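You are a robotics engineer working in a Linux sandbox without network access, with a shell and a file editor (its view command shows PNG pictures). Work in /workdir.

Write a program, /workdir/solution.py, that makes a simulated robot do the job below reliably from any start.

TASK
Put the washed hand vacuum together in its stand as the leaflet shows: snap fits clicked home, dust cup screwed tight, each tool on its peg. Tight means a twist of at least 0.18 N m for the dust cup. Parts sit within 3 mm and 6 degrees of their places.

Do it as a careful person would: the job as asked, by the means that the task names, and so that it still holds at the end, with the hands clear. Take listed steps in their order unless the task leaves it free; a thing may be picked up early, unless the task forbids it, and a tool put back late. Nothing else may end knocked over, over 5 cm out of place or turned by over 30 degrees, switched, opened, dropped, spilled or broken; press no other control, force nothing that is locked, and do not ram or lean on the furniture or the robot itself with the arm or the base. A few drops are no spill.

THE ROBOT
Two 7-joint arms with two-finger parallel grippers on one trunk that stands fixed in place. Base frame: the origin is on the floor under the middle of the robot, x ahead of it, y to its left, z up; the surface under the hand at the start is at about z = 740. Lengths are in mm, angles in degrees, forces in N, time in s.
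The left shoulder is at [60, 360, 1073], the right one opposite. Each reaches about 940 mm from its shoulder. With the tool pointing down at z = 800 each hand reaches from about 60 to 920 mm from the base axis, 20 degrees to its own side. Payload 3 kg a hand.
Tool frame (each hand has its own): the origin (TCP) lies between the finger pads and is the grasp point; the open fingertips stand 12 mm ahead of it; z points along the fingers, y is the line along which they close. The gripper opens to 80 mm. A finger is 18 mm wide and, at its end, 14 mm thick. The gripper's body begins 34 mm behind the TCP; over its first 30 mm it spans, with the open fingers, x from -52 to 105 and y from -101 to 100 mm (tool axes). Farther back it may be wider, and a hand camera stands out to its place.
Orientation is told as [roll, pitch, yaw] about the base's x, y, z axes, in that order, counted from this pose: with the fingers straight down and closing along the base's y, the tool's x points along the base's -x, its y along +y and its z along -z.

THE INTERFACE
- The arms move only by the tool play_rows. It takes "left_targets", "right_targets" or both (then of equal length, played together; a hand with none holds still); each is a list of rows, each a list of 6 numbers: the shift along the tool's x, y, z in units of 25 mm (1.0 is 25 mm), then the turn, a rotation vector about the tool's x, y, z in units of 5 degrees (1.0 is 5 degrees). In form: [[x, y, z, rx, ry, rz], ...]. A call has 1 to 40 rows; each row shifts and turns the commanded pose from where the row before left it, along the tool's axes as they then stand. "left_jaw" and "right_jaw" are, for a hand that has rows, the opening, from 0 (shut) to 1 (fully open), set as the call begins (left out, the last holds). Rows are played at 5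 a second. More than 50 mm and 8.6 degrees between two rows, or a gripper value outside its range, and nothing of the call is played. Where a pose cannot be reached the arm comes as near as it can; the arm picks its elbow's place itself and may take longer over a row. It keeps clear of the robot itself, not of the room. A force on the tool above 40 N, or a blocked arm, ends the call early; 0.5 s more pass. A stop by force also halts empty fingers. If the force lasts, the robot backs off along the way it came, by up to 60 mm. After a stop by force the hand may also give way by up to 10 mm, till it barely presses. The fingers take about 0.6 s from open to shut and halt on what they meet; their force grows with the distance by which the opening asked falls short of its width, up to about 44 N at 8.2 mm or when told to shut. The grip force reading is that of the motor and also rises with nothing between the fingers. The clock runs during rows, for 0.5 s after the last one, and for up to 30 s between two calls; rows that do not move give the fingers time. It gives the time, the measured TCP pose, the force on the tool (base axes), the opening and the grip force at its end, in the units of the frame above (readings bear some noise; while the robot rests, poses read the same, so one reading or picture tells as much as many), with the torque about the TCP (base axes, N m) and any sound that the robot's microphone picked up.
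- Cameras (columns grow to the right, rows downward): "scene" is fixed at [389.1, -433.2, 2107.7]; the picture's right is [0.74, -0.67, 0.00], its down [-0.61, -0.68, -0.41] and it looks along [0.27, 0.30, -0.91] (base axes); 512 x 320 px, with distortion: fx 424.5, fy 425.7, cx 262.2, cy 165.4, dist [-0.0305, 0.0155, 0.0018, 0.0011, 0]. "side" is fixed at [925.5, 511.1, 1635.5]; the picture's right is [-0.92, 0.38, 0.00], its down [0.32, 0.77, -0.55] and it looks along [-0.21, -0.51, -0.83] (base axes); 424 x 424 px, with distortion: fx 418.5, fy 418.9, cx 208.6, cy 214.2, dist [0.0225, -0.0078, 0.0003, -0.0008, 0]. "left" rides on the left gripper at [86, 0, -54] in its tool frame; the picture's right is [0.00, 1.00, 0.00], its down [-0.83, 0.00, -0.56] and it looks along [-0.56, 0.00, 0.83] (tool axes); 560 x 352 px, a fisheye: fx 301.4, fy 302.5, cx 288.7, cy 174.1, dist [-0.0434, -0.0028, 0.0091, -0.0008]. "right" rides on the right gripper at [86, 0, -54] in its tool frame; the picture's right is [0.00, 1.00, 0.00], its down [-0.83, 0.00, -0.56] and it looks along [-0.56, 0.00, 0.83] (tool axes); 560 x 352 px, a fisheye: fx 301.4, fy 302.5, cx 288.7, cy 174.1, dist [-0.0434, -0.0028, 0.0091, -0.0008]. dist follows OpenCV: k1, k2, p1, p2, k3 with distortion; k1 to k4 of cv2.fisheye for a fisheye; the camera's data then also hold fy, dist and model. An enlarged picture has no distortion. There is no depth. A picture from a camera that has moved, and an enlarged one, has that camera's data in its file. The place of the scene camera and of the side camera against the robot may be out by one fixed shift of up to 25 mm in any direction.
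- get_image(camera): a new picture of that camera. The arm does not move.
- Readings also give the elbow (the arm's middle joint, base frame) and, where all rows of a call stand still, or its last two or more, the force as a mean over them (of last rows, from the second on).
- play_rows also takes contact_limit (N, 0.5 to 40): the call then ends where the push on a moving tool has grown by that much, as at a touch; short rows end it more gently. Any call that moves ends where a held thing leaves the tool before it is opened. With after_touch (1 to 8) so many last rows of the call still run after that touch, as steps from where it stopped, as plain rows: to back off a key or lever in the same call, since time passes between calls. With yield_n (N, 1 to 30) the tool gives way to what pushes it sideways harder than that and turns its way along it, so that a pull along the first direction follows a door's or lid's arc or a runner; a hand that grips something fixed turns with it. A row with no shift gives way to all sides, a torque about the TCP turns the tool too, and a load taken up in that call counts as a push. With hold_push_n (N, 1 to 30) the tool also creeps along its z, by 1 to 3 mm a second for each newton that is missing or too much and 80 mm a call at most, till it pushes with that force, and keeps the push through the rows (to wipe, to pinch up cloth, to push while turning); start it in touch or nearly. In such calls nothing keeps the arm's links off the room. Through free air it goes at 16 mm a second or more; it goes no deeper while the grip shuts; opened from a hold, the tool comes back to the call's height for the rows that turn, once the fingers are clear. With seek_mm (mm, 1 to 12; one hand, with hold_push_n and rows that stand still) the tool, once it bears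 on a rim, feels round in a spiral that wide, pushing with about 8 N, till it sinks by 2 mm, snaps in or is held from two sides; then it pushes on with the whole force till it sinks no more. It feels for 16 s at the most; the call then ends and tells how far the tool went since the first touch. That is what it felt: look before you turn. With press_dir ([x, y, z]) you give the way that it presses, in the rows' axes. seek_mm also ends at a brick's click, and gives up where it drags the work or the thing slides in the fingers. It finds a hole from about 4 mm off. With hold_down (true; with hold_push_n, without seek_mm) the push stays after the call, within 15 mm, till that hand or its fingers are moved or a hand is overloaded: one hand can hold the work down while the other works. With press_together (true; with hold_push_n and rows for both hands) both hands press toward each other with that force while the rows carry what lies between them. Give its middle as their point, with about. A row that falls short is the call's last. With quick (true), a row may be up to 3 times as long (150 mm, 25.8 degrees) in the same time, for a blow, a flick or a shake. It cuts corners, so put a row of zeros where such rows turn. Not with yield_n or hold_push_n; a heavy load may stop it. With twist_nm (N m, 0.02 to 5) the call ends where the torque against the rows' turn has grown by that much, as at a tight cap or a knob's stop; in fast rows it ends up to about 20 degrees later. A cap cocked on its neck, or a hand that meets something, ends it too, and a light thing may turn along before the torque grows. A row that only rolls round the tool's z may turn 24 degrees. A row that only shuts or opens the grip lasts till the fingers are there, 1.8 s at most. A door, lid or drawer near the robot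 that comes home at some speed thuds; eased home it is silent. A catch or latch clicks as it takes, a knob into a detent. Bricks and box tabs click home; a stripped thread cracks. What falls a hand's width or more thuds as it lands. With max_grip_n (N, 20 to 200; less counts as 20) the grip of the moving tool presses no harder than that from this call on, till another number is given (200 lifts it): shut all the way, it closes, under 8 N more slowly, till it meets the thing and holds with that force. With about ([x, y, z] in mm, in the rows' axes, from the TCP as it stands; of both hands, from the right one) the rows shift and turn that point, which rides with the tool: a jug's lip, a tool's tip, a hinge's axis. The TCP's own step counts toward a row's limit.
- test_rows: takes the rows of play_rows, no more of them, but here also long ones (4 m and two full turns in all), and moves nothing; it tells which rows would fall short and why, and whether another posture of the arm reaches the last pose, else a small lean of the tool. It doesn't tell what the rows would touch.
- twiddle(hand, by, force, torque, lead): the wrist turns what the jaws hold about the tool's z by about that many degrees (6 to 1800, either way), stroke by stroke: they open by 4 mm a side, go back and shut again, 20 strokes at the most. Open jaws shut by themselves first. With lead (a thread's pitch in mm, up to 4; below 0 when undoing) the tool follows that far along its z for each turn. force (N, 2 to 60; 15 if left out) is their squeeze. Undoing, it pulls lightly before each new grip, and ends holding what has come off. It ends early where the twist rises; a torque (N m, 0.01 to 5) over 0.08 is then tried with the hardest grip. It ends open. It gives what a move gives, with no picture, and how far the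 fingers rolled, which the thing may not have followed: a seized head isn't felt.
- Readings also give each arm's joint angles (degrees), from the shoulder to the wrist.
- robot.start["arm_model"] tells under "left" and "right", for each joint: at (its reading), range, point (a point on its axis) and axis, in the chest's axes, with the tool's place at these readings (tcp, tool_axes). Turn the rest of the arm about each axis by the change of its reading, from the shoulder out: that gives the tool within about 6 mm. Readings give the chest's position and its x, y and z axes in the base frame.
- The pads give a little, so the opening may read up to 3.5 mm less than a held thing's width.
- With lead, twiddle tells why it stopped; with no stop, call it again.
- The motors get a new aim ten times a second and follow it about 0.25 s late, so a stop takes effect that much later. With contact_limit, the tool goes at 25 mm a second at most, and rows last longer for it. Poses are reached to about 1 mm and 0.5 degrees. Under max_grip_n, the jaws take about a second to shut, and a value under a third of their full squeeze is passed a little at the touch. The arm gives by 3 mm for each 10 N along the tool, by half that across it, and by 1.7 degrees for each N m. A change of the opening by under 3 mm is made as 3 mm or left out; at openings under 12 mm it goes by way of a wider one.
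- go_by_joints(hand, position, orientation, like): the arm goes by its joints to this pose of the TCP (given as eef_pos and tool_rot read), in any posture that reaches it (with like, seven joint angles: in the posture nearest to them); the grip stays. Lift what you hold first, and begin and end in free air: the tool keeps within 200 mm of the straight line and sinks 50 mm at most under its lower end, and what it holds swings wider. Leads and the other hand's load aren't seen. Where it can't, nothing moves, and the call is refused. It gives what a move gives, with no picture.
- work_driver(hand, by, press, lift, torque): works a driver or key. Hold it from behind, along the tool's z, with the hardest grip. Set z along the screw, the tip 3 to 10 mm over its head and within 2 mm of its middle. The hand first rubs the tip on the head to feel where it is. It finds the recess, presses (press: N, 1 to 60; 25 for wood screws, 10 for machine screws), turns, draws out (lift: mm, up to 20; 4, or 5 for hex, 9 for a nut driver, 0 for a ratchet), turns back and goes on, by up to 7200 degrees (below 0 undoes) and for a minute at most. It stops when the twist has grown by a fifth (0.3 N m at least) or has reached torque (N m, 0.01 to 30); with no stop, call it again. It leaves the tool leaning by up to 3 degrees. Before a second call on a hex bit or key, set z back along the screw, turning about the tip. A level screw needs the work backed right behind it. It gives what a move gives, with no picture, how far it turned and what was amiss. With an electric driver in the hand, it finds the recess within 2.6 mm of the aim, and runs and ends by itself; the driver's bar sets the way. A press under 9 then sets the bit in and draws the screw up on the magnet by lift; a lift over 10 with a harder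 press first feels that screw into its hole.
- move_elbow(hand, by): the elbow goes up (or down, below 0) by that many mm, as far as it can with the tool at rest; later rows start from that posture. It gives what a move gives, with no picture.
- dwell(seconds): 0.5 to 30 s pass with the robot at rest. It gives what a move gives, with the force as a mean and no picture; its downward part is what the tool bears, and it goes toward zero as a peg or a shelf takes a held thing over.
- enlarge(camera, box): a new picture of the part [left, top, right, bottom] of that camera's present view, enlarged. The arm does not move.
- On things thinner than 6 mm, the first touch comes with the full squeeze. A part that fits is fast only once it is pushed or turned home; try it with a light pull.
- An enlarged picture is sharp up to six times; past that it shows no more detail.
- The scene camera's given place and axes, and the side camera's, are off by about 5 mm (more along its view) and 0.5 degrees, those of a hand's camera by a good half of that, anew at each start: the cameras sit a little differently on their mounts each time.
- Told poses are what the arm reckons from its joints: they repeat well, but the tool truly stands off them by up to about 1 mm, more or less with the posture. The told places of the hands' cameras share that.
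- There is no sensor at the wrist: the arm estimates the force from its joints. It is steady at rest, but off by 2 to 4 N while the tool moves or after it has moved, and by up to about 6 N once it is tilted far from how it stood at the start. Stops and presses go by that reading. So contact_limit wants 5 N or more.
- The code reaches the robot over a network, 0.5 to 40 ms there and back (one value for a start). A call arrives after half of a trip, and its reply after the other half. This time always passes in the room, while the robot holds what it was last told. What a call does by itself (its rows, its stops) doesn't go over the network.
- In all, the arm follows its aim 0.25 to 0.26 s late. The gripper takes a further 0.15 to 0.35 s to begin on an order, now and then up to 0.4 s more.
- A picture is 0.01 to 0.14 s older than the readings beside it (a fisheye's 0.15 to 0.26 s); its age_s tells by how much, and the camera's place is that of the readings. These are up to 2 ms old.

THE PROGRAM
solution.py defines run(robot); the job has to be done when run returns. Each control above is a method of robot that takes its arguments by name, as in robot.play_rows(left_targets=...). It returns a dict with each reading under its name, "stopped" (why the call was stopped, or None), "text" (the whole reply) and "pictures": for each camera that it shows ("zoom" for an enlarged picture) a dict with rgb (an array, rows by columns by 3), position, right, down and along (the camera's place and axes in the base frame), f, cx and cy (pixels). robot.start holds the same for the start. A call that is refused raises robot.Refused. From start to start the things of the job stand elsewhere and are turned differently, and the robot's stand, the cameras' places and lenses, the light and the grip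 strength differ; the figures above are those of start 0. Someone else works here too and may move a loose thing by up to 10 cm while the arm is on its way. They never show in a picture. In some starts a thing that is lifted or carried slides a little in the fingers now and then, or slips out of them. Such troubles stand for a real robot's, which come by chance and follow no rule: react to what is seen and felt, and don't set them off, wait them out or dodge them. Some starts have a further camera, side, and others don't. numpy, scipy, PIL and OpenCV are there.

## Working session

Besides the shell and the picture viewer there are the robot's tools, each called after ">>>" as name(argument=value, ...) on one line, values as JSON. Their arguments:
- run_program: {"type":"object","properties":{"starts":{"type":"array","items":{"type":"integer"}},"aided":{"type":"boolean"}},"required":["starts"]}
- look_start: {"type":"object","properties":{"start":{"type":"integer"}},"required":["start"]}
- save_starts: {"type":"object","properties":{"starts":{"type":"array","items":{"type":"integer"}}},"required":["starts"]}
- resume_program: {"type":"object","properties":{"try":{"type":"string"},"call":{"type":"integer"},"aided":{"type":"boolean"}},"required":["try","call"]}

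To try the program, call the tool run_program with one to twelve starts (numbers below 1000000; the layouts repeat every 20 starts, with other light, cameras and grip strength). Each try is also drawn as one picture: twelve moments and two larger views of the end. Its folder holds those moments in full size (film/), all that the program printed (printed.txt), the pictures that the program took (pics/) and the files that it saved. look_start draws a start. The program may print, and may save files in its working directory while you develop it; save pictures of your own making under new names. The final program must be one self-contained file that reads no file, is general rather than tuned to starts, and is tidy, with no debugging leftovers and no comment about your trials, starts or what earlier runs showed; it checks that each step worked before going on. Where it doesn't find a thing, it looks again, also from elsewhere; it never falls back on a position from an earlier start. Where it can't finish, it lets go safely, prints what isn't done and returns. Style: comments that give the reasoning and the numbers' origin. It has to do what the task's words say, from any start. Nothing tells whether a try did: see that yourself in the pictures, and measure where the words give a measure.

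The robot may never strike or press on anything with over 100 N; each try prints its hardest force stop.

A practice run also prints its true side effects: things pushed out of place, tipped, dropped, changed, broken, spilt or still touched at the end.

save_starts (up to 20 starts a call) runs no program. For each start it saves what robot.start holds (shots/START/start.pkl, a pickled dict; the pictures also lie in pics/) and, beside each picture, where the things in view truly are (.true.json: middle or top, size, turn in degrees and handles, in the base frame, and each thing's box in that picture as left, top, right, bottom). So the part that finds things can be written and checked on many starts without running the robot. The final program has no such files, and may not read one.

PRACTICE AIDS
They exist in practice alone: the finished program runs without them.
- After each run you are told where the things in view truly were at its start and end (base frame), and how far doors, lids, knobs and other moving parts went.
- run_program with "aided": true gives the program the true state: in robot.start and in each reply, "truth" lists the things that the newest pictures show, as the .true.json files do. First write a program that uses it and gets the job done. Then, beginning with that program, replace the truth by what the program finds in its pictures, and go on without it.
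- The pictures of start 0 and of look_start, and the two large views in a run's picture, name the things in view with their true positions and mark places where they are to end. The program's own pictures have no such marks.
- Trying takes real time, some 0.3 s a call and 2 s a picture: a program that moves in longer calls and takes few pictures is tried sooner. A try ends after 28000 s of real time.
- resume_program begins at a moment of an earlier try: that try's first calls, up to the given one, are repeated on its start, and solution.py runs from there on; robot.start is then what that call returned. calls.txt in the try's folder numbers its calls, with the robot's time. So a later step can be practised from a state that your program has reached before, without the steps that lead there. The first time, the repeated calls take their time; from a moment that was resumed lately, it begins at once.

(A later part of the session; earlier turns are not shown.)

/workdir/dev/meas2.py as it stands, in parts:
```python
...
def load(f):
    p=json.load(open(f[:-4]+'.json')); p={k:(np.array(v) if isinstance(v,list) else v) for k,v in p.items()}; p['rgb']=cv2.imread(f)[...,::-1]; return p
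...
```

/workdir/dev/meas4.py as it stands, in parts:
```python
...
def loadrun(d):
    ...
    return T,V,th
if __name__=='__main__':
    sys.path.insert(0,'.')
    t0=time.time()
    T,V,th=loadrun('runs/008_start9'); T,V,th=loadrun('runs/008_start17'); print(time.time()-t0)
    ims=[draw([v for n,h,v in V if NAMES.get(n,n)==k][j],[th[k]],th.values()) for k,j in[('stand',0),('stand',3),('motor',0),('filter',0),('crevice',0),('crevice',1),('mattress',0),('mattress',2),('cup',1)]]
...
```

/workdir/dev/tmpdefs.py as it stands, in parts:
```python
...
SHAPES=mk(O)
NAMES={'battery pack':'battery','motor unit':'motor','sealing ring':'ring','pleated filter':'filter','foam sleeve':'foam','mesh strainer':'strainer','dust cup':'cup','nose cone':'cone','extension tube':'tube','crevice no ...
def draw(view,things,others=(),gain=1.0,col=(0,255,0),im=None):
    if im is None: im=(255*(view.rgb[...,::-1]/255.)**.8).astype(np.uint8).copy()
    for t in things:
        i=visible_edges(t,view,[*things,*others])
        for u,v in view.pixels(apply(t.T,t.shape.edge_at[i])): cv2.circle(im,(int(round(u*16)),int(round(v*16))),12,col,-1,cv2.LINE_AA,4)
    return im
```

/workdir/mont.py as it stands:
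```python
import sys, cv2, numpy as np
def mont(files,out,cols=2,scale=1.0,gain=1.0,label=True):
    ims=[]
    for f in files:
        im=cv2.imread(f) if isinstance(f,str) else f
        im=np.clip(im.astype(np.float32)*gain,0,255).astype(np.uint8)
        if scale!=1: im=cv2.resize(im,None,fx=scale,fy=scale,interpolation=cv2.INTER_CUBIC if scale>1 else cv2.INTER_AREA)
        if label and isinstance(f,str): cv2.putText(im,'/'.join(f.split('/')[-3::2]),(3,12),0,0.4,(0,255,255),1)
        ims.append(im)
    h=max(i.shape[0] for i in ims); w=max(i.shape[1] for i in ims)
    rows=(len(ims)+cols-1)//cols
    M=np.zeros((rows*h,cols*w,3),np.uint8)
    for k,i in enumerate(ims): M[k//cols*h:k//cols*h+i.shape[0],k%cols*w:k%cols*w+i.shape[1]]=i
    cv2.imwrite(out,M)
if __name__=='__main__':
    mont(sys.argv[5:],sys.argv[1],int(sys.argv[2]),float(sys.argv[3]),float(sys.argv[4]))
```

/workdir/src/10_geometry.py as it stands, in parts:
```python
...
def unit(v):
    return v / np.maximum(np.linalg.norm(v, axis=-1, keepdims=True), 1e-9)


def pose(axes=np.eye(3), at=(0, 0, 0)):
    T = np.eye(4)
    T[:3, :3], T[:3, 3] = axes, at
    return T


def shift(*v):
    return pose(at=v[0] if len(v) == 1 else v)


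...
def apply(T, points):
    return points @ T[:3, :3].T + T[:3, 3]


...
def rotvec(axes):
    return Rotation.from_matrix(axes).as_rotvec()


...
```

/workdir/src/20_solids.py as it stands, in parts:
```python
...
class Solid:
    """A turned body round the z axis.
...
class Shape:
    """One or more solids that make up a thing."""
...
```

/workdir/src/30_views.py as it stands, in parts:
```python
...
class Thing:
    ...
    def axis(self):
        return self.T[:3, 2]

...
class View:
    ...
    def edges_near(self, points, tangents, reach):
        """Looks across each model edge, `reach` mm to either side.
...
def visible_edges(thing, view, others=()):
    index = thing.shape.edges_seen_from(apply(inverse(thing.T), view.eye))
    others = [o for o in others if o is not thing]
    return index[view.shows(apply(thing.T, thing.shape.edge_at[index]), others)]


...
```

View /workdir/v/a.png

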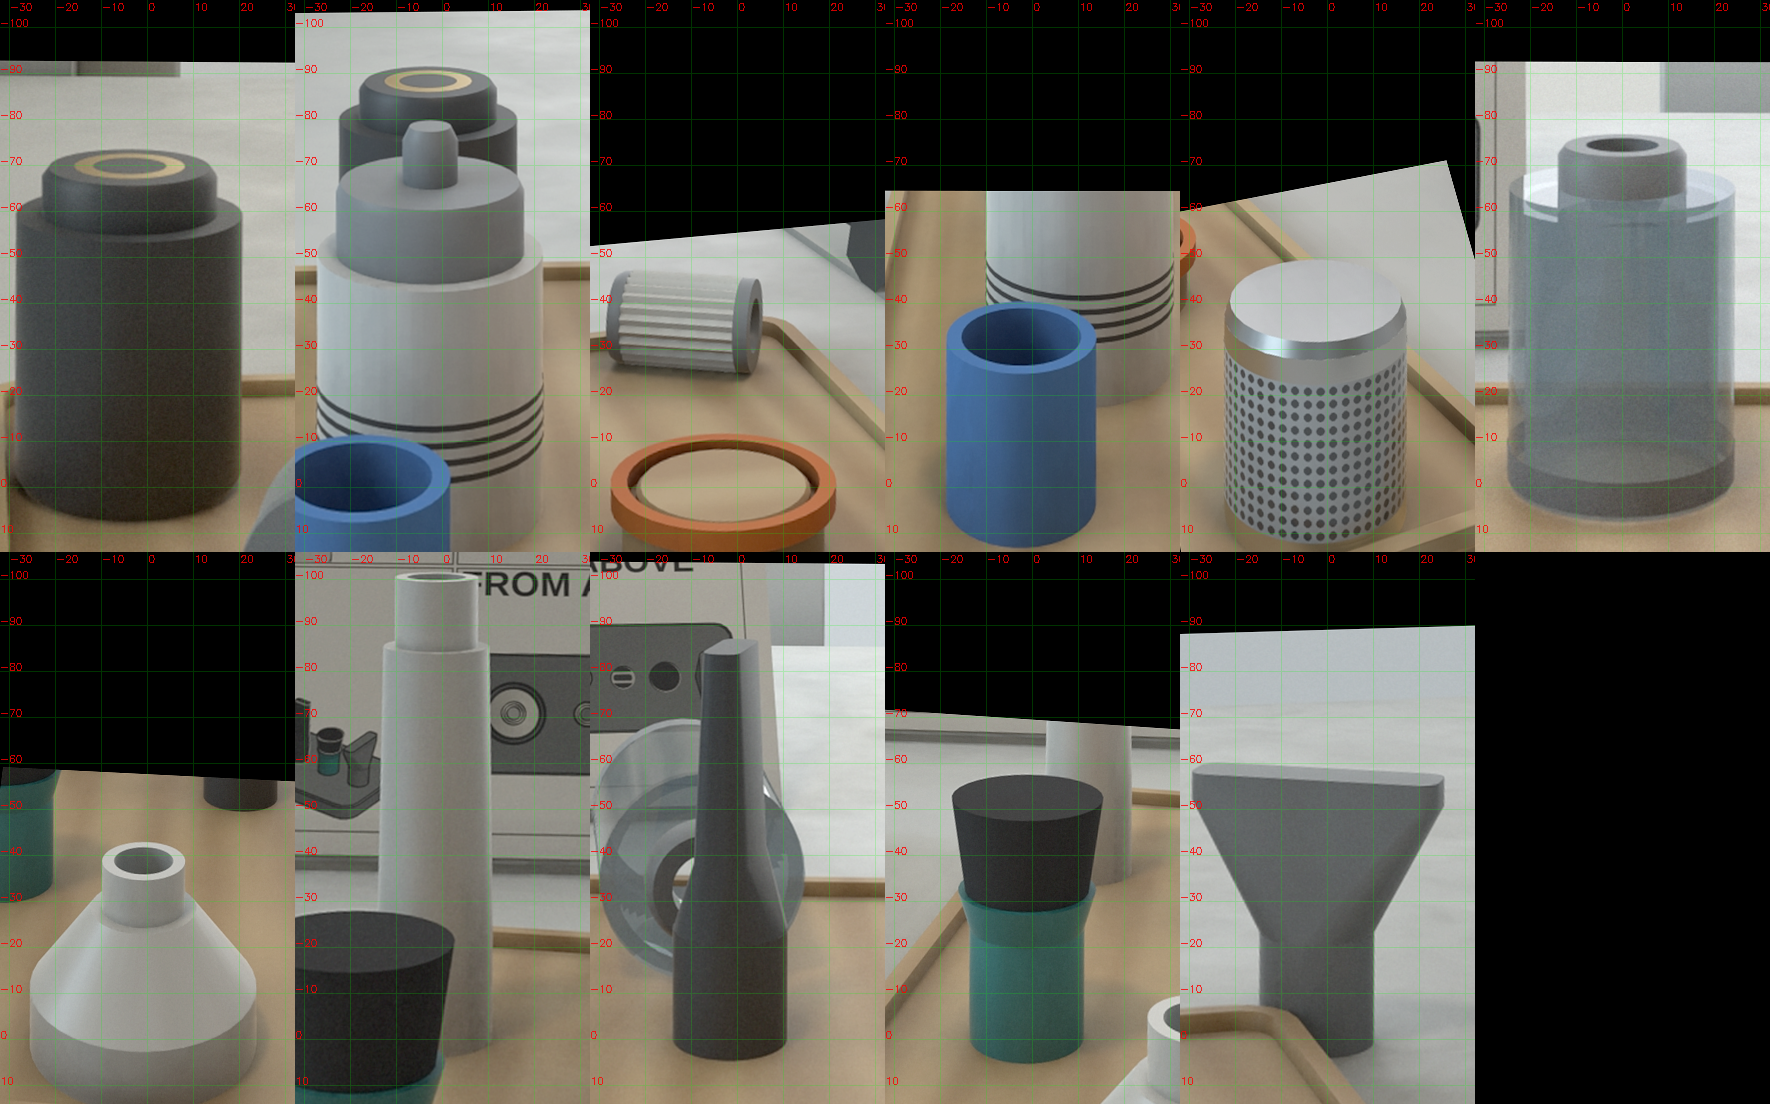

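```bash
cd /workdir; cp mont.py dev/; python3 dev/meas4.py
```

```text
left [np.float64(0.4920449247535026)] [ 0.01 -1.04 -2.62] [0.09 0.23 0.17] [ 678.15 -129.73  738.54] -89.8911384935465 mount in tool [ 8.763e+01 -4.000e-02 -5.409e+01]
right [np.float64(0.5070047934435334)] [-1.67 -0.32 -0.09] [-0.09  0.1   0.08] [ 678.09 -130.21  738.82] -90.10463357051769 mount in tool [ 86.51  -1.87 -55.39]
   battery [0.69] [ 0.2  0.3 -0.9] 745.1 axis -92 -95.0
   ring [0.78] [-0.3  0.3 -0. ] 757.5 axis -95 -95.0
   foam [0.8] [ 0.3 -0.4 -0.4] 745.6 axis -1 1.0
   strainer [0.59] [-0.3  0.1 -0.4] 745.1 axis -128 -128.0
   tube [0.78] [-0.  -0.8 -0.4] 745.6 axis -173 -173.0
   crevice [0.76] [-0.4 -0.3  0.3] 745.8 axis -177 -176.0
   brush [0.82] [-0.2  0.3  0. ] 746.0 axis 40 41.0
   mattress [0.53] [-0.5  0.  -0.4] 745.6 axis -30 -30.0
   motor [0.59] [-0.4 -0.3 -0.6] 745.3 axis -93 -95.0
   filter [0.65] [ 0.1  0.1 -0.1] 745.4 axis -104 -101.0
   cup [0.65] [-0.2 -0.5  0.3] 746.3 axis -87 -87.0
   cone [0.55] [-0.6 -0.3 -0.3] 745.6 axis -80 -81.0
left [np.float64(0.3968822249253297)] [-4.57  0.58 -3.28] [0.24 0.28 0.4 ] [678.13 -80.07 737.61] -90.41130031660526 mount in tool [ 86.66  -4.36 -55.84]
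right [np.float64(0.46766047498714164)] [ 0.54 -2.64 -2.94] [0.07 0.05 0.06] [678.67 -80.3  736.47] -90.20975463150643 mount in tool [ 89.94   0.14 -56.64]
   battery [0.57] [-0.2 -0.8 -0.3] 745.6 axis -152 -152.0
   ring [0.72] [-0.2 -0.  -0.4] 757.1 axis -86 -86.0
   foam [0.73] [ 1.   0.7 -0.9] 745.1 axis -75 -74.0
   strainer [0.57] [ 0.2  0.7 -0.7] 744.8 axis -50 -50.0
   tube [0.67] [ 0.5 -0.3 -2.2] 743.8 axis -37 -35.0
   crevice [0.65] [ 0.5 -0.5 -1.6] 743.8 axis -156 -157.0
   brush [0.68] [ 0.2 -0.3 -2. ] 744.0 axis -155 -155.0
   mattress [0.43] [ 0.9 -0.  -1.8] 744.2 axis -122 -121.0
   motor [0.52] [ 0.3 -0.1 -0.1] 745.4 axis -119 -118.0
   filter [0.54] [ 0.2 -0.3 -0.4] 745.0 axis 179 179.0
   cup [0.52] [-0.1 -0.7 -1.8] 744.2 axis -87 -90.0
   cone [0.55] [ 0.1 -0.4 -1.8] 744.2 axis -101 -99.0
9.521990299224854
```

```bash
cd /workdir; cat > dev/meas5.py <<'E'
exec(open('dev/meas4.py').read().split("if __name__")[0])
import io,contextlib
with contextlib.redirect_stdout(io.StringIO()): runs=[loadrun('runs/008_start9'),loadrun('runs/008_start17')]
def refine(k,key=None,at=(0,0,0)):
    key=key or k; O0=np.array([(r,z,*(m or (0,0))) for r,z,_,*m in O[key]],float); n=len(O0)
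    jobs=[]
    for T,V,th in runs:
        for nm,h,v in V:
            if NAMES.get(nm,nm)==k:
                for a in (at if isinstance(at,list) else [at]): jobs.append([v,th[k].T@shift(*a),[t for t in th.values() if t.name!=k]])
    cur=O0.copy()
    for reach in (2.5,1.5,1,.7,.6):
        SHAPES['x']=Shape(Solid([(c[0],c[1],o[2],*c[2:]) if len(o)>3 else (c[0],c[1],o[2]) for c,o in zip(cur,O[key])],spacing=1.))
        S=SHAPES['x']; A=np.zeros((4*n,4*n)); b=np.zeros(4*n)
        for j in jobs:
            v=j[0]; x=Thing('x',j[1]); fit([x],[v],[(.4,.4,.4,.2,.2,.5)],j[2],reaches=(max(reach,1.2),reach)); j[1]=x.T
            i=visible_edges(x,v,j[2])
            if len(i)<30: continue
            L=S.edge_at[i]; P=apply(x.T,L); d,off,st=v.edges_near(P,S.tangent[i]@x.T[:3,:3].T,reach); dl=d@x.T[:3,:3]
            w=st*np.exp(-.5*(off/(reach*.45))**2); sh=w/(w.sum(1,keepdims=True)+.1); W=sh.sum(1); y=(sh*off).sum(1)
            r0=S.row[i].astype(int); f=S.row[i]-r0; r1=(r0+1)%n; J=np.zeros((len(i),4*n))
            e=cur[r0,2:]*(1-f[:,None])+cur[r1,2:]*f[:,None]; rad=unit(np.maximum(np.abs(L[:,:2])-e,0)*np.sign(L[:,:2]))
            G=np.c_[(dl[:,:2]*rad).sum(1),dl[:,2],dl[:,:2]*np.sign(L[:,:2])*(np.abs(L[:,:2])>=e-.01)]
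            for c in range(4):
                np.add.at(J,(np.arange(len(i)),4*r0+c),G[:,c]*(1-f)); np.add.at(J,(np.arange(len(i)),4*r1+c),G[:,c]*f)
            A+=J.T@(J*W[:,None]); b+=J.T@y
        free=np.ones((n,4),bool); free[O0[:,0]==0]=False; free[:,2:]&=np.array([len(o)>3 for o in O[key]])[:,None]; fr=free.ravel()
        A2=A+np.eye(4*n)*8; 
        # keep level faces level and straight walls straight
        for i in range(n):
            j=(i+1)%n
            for c in(0,1):
                if O0[i,c]==O0[j,c] and O0[i,0]>0 and O0[j,0]>0 and(c==1 or (O0[i,2:]==O0[j,2:]).all()):
                    u=np.zeros(4*n); u[4*i+c]=1; u[4*j+c]=-1; A2+=1e4*np.outer(u,u); b-=1e4*u*(cur[i,c]-cur[j,c])
        dx=np.zeros(4*n); dx[fr]=np.linalg.solve(A2[np.ix_(fr,fr)],b[fr]); cur+=dx.reshape(n,4); cur[:,2:]=np.maximum(cur[:,2:],0)
        for i in range(n):
            if O0[i,0]==0: cur[i,1]=cur[(i+1)%n if O0[(i+1)%n,0]>0 else i-1,1]
    print(key,[(round(c[0],1),round(c[1],1),*( [round(x,1) for x in c[2:]] if len(o)>3 else [])) for c,o in zip(cur.tolist(),O[key])])
    good=sorted(jobs,key=lambda j:-len(visible_edges(Thing('x',j[1]),j[0],j[2])))
    return [draw(j[0],[Thing('x',j[1])],j[2]) for j in (good[0],good[len(good)//2])]
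ims=[]
for k in sys.argv[1:]:
    if k=='socket': ims+=refine('stand',k,(-95,0,0))
    elif k=='peg': ims+=refine('stand',k,[(x,0,0) for x in(-25,20,65,110)])
    elif k=='plate': ims+=refine('stand',k)
    else: ims+=refine(k)
mont([cv2.resize(i,None,fx=400/max(i.shape),fy=400/max(i.shape),interpolation=cv2.INTER_AREA) for i in ims],'v/a.png',4,1,1)
E
python3 dev/meas5.py battery ring foam strainer tube brush socket peg plate cone cup motor filter crevice mattress >/tmp/o; cat /tmp/o;  python3 -c "
import cv2; a=cv2.imread('v/a.png'); cv2.imwrite('v/b.png',a[1600:])"
```

```text
battery [(0.0, -0.1), (23.0, -0.1), (24.4, 1.4), (24.4, 57.9), (18.9, 57.9), (18.9, 66.1), (17.5, 68.0), (12.0, 68.0), (7.9, 68.1), (0.0, 68.1)]
ring [(20.8, 0.4), (24.4, 0.3), (24.4, 4.9), (20.8, 4.9)]
foam [(13.0, -0.1), (16.3, -0.1), (16.3, 35.9), (13.0, 35.9)]
strainer [(0.0, 42.0), (17.5, 42.0), (17.5, -0.6), (19.4, -0.6), (19.4, 5.4), (19.4, 36.2), (19.4, 42.6), (18.4, 45.3), (0.0, 45.3)]
tube [(10.0, -0.0), (12.5, -0.0), (12.5, 24.0), (11.5, 85.0), (9.0, 85.0), (9.0, 99.9), (6.3, 99.9), (6.3, 22.0), (9.5, 22.0)]
brush [(0.0, 22.0), (9.5, 22.0), (10.0, -0.2), (12.4, -0.2), (12.4, 24.1), (14.9, 31.8), (13.5, 31.8), (16.4, 51.8), (0.0, 51.8)]
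socket [(25.3, 19.7), (31.4, 19.7), (29.5, 45.9), (26.9, 45.9)]
peg [(0.0, 20.4), (9.0, 20.4), (9.0, 36.5), (7.0, 40.7), (0.0, 40.7)]
plate [(0.0, 1.1), (20.4, 1.1, 119.5, 39.3), (20.4, 15.9, 120.0, 39.9), (19.0, 20.3, 119.1, 39.3), (0.0, 20.3)]
cone [(16.0, -0.6), (24.5, -0.6), (24.5, 11.4), (10.8, 28.4), (9.0, 28.4), (9.0, 37.5), (6.4, 37.5), (6.4, 11.0), (14.5, 11.0)]
cup [(21.5, 0.1), (24.5, 0.1), (24.5, 7.1), (24.5, 62.3), (13.8, 62.3), (13.8, 70.1), (12.5, 71.4), (7.8, 71.4), (7.8, 59.7), (21.5, 59.7)]
motor [(0.0, 12.0), (19.2, 12.0), (19.2, 1.9), (20.3, 0.2), (24.4, 0.2), (24.5, 23.7), (24.5, 24.2), (24.5, 26.6), (24.5, 27.4), (24.5, 27.7), (24.5, 27.7), (24.5, 30.6), (24.5, 32.1), (24.5, 54.8), (20.1, 54.8), (20.0, 69.8), (19.6, 69.9), (6.0, 69.9), (6.0, 78.7), (4.5, 81.8), (0.0, 81.8)]
filter [(0.0, 14.0), (6.1, 14.0), (6.1, 1.9), (7.4, 0.1), (12.6, 0.1), (12.6, 4.2), (12.6, 36.0), (12.6, 38.4), (11.5, 40.0), (0.0, 40.0)]
crevice [(0.0, 22.0), (9.5, 22.0), (10.0, -0.2), (12.3, -0.2), (12.3, 24.0), (4.7, 40.0, 6.8, 1.2), (3.1, 84.8, 7.3, 0.9), (0.0, 84.8)]
mattress [(0.0, 22.0), (9.5, 22.0), (10.0, -0.1), (12.4, -0.1), (12.4, 24.1), (4.3, 51.9, 2.7, 23.0), (4.3, 58.0, 2.7, 23.1), (0.0, 58.0)]
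```

View /workdir/v/b.png

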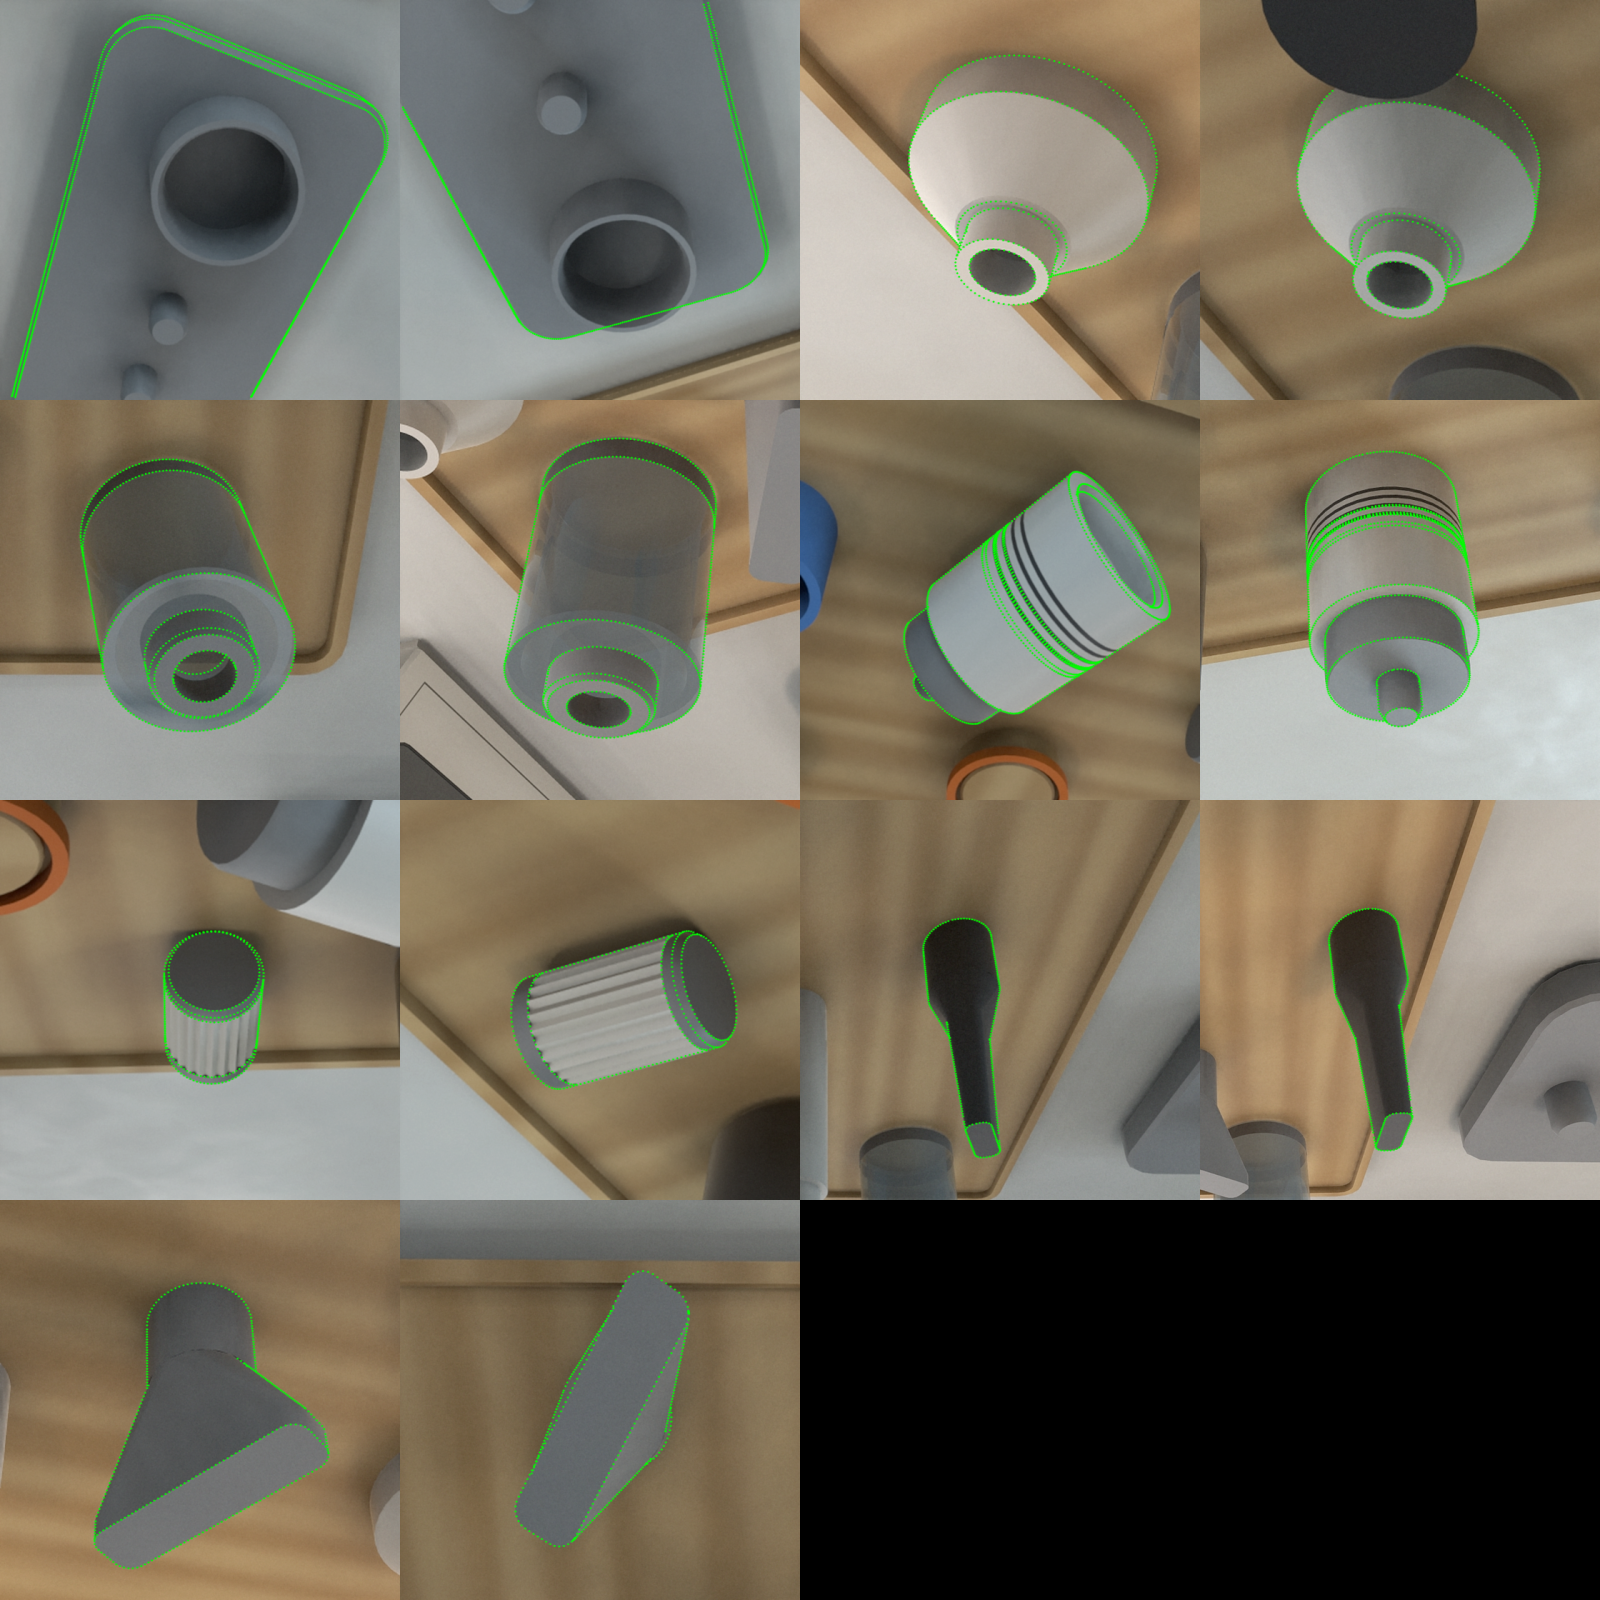

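```bash
cd /workdir; cat > src/40_kinematics.py <<'E'
# ======================================================================================
# Arm kinematics
# ======================================================================================

class Chain:
    """One arm's joints, from the model in robot.start. Works on many postures at once."""

    def __init__(self, model, chest):
        self.zero = np.array(model["at"], float)
        self.low, self.high = np.array(model["range"], float).T
        self.point = apply(chest, np.array(model["point"], float))
        self.axis = unit(np.array(model["axis"], float) @ chest[:3, :3].T)
        self.tool = chest @ pose(Rotation.from_matrix(np.transpose(model["tool_axes"])).as_matrix(), model["tcp"])
        self.cross = np.array([np.cross(np.eye(3), a) for a in self.axis])

    def forward(self, joints):
        """Tool poses (n, 4, 4), and each joint's point and axis (n, 7, 3)."""
        q = np.radians(joints - self.zero)[..., None, None]
        turns = np.eye(3) + np.sin(q) * self.cross + (1 - np.cos(q)) * (self.cross @ self.cross)
        R, t = np.broadcast_to(np.eye(3), (len(joints), 3, 3)), np.zeros((len(joints), 3))
        points, axes = [], []
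        for j in range(7):
            points.append(R @ self.point[j] + t)
            axes.append(R @ self.axis[j])
            R = R @ turns[:, j]
            t = points[-1] - R @ self.point[j]
        T = np.tile(np.eye(4), (len(joints), 1, 1))
        T[:, :3, :3], T[:, :3, 3] = R @ self.tool[:3, :3], R @ self.tool[:3, 3] + t
        return T, np.stack(points, 1), np.stack(axes, 1)

    def solve(self, goals, seeds, rounds=40, margin=4.0):
        """Damped least squares from the seeds, `margin` degrees inside the joints' ranges.

        Gives the postures, and which of them reach their goals.
        """
        q = np.array(np.broadcast_to(seeds, (len(goals), 7)), float)
        low, high = self.low + margin, self.high - margin
        live = np.arange(len(q))
        for _ in range(rounds):
            T, points, axes = self.forward(q[live])
            # 200 mm count as much as one radian: the hand's length from the wrist.
            error = np.c_[(goals[live, :3, 3] - T[:, :3, 3]) / 200,
                          rotvec(goals[live, :3, :3] @ T[:, :3, :3].transpose(0, 2, 1))]
            size = np.linalg.norm(error, axis=1)
            go = size > 0.002
            live, error, size = live[go], error[go], size[go]
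            if not len(live):
                break
            J = np.concatenate([np.cross(axes[go], T[go, None, :3, 3] - points[go]) / 200, axes[go]], 2)
            for _ in range(2):      # a joint that the step would take out of its range drops out
                damping = (0.001 + 0.05 * size ** 2)[:, None, None] * np.eye(6)
                step = np.degrees(J @ np.linalg.solve(J.transpose(0, 2, 1) @ J + damping, error[..., None]))[..., 0]
                J = J * ~(((q[live] <= low) & (step < 0)) | ((q[live] >= high) & (step > 0)))[..., None]
            step *= np.minimum(1, 25 / np.maximum(np.abs(step).max(1, keepdims=True), 1e-9))
            q[live] = np.clip(q[live] + step, low, high)
        reached = np.ones(len(q), bool)
        reached[live] = False
        return q, reached


E
cat > dev/t_kin.py <<'E'
exec(open('src/10_geometry.py').read()); exec(open('src/40_kinematics.py').read())
import pickle,time
d=pickle.load(open('shots/9/start.pkl','rb'))
chest=pose(np.transpose(d['chest axes']),d['chest position'])
C=Chain(d['arm_model']['left'],chest)
print(C.forward(np.array([[32.8,1.1,-17.7,146.7,-53.6,8.5,67.0],[38.6,47.8,-2.3,65.6,2.1,66.8,106.0]]))[0][:,:3,3],'want 538.7 184.8 940.1 / 667.4 -100 940.4')
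rng=np.random.default_rng(0)
for hd in (30,0,-30,-60,-90,-120):
    z=np.array([math.cos(math.radians(hd)),math.sin(math.radians(hd)),0]); G=pose(np.c_[Z,np.cross(z,Z),z],(678,-35,920))
    seeds=np.array([10,20,0,110,0,60,0])+rng.normal(size=(40,7))*[30,20,30,20,80,40,90]
    t=time.time(); q,ok=C.solve(np.tile(G,(40,1,1)),seeds); q=q[ok]; el=C.forward(q)[1][:,3,2]
    print(hd,ok.sum(),round(time.time()-t,3)); 
    for i in np.argsort(-el)[:8:3]: print('   ',q[i].round(),el[i].round())
E
python3 dev/t_kin.py; cat runs/007_start9/calls.txt | sed -n 44,60p | tr '\n' ';'
```

```text
[[ 538.088244    184.7858778   939.99106336]
 [ 667.00133479 -100.45591093  940.13803438]] want 538.7 184.8 940.1 / 667.4 -100 940.4
30 23 0.041
    [  46.   49.    2.   90. -101.   83.  -41.] 1220.0
    [  41.   49.    8.   90. -104.   86.  -41.] 1219.0
    [  40.   49.    9.   90. -105.   86.  -42.] 1218.0
0 14 0.042
    [  41.   38.    1.  107. -134.   65.  -24.] 1270.0
    [  29.   39.   13.  108. -138.   69.  -28.] 1268.0
    [  20.   41.   23.  109. -141.   73.  -32.] 1263.0
-30 29 0.034
    [  95.   73.  -67.  109. -160.   45.   50.] 1135.0
    [  95.   73.  -67.  109. -160.   45.   51.] 1134.0
    [  95.   73.  -67.  109. -160.   45.   51.] 1134.0
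-60 23 0.036
    [ 25.  37.   0. 109. 140.  63.  21.] 1275.0
    [ 16.  38.  10. 108. 137.  59.  17.] 1273.0
    [ 43.  39. -19. 110. 146.  68.  28.] 1270.0
-90 29 0.029
    [ 19.  46.  -1.  94. 105.  79.  38.] 1232.0
    [ 24.  46.  -7.  94. 108.  82.  39.] 1231.0
    [ 26.  47.  -9.  94. 109.  83.  39.] 1231.0
-120 33 0.032
    [ 14.  66.   2.  59.  80. 101.  54.] 1125.0
    [ 16.  66.  -1.  59.  82. 103.  54.] 1125.0
    [12. 66.  6. 59. 76. 99. 54.] 1125.0
44 62.3 s dwell;45 65.8 s play_rows;46 65.8 s get_image;47 69.4 s play_rows;48 69.4 s get_image;49 72.9 s play_rows;50 72.9 s get_image;51 75.3 s play_rows;52 77.2 s play_rows;53 77.2 s get_image;54 78.8 s play_rows;55 80.9 s play_rows;56 82.2 s play_rows;57 84.1 s play_rows;58 85.5 s play_rows;59 87.6 s play_rows;60 87.6 s get_image;
```

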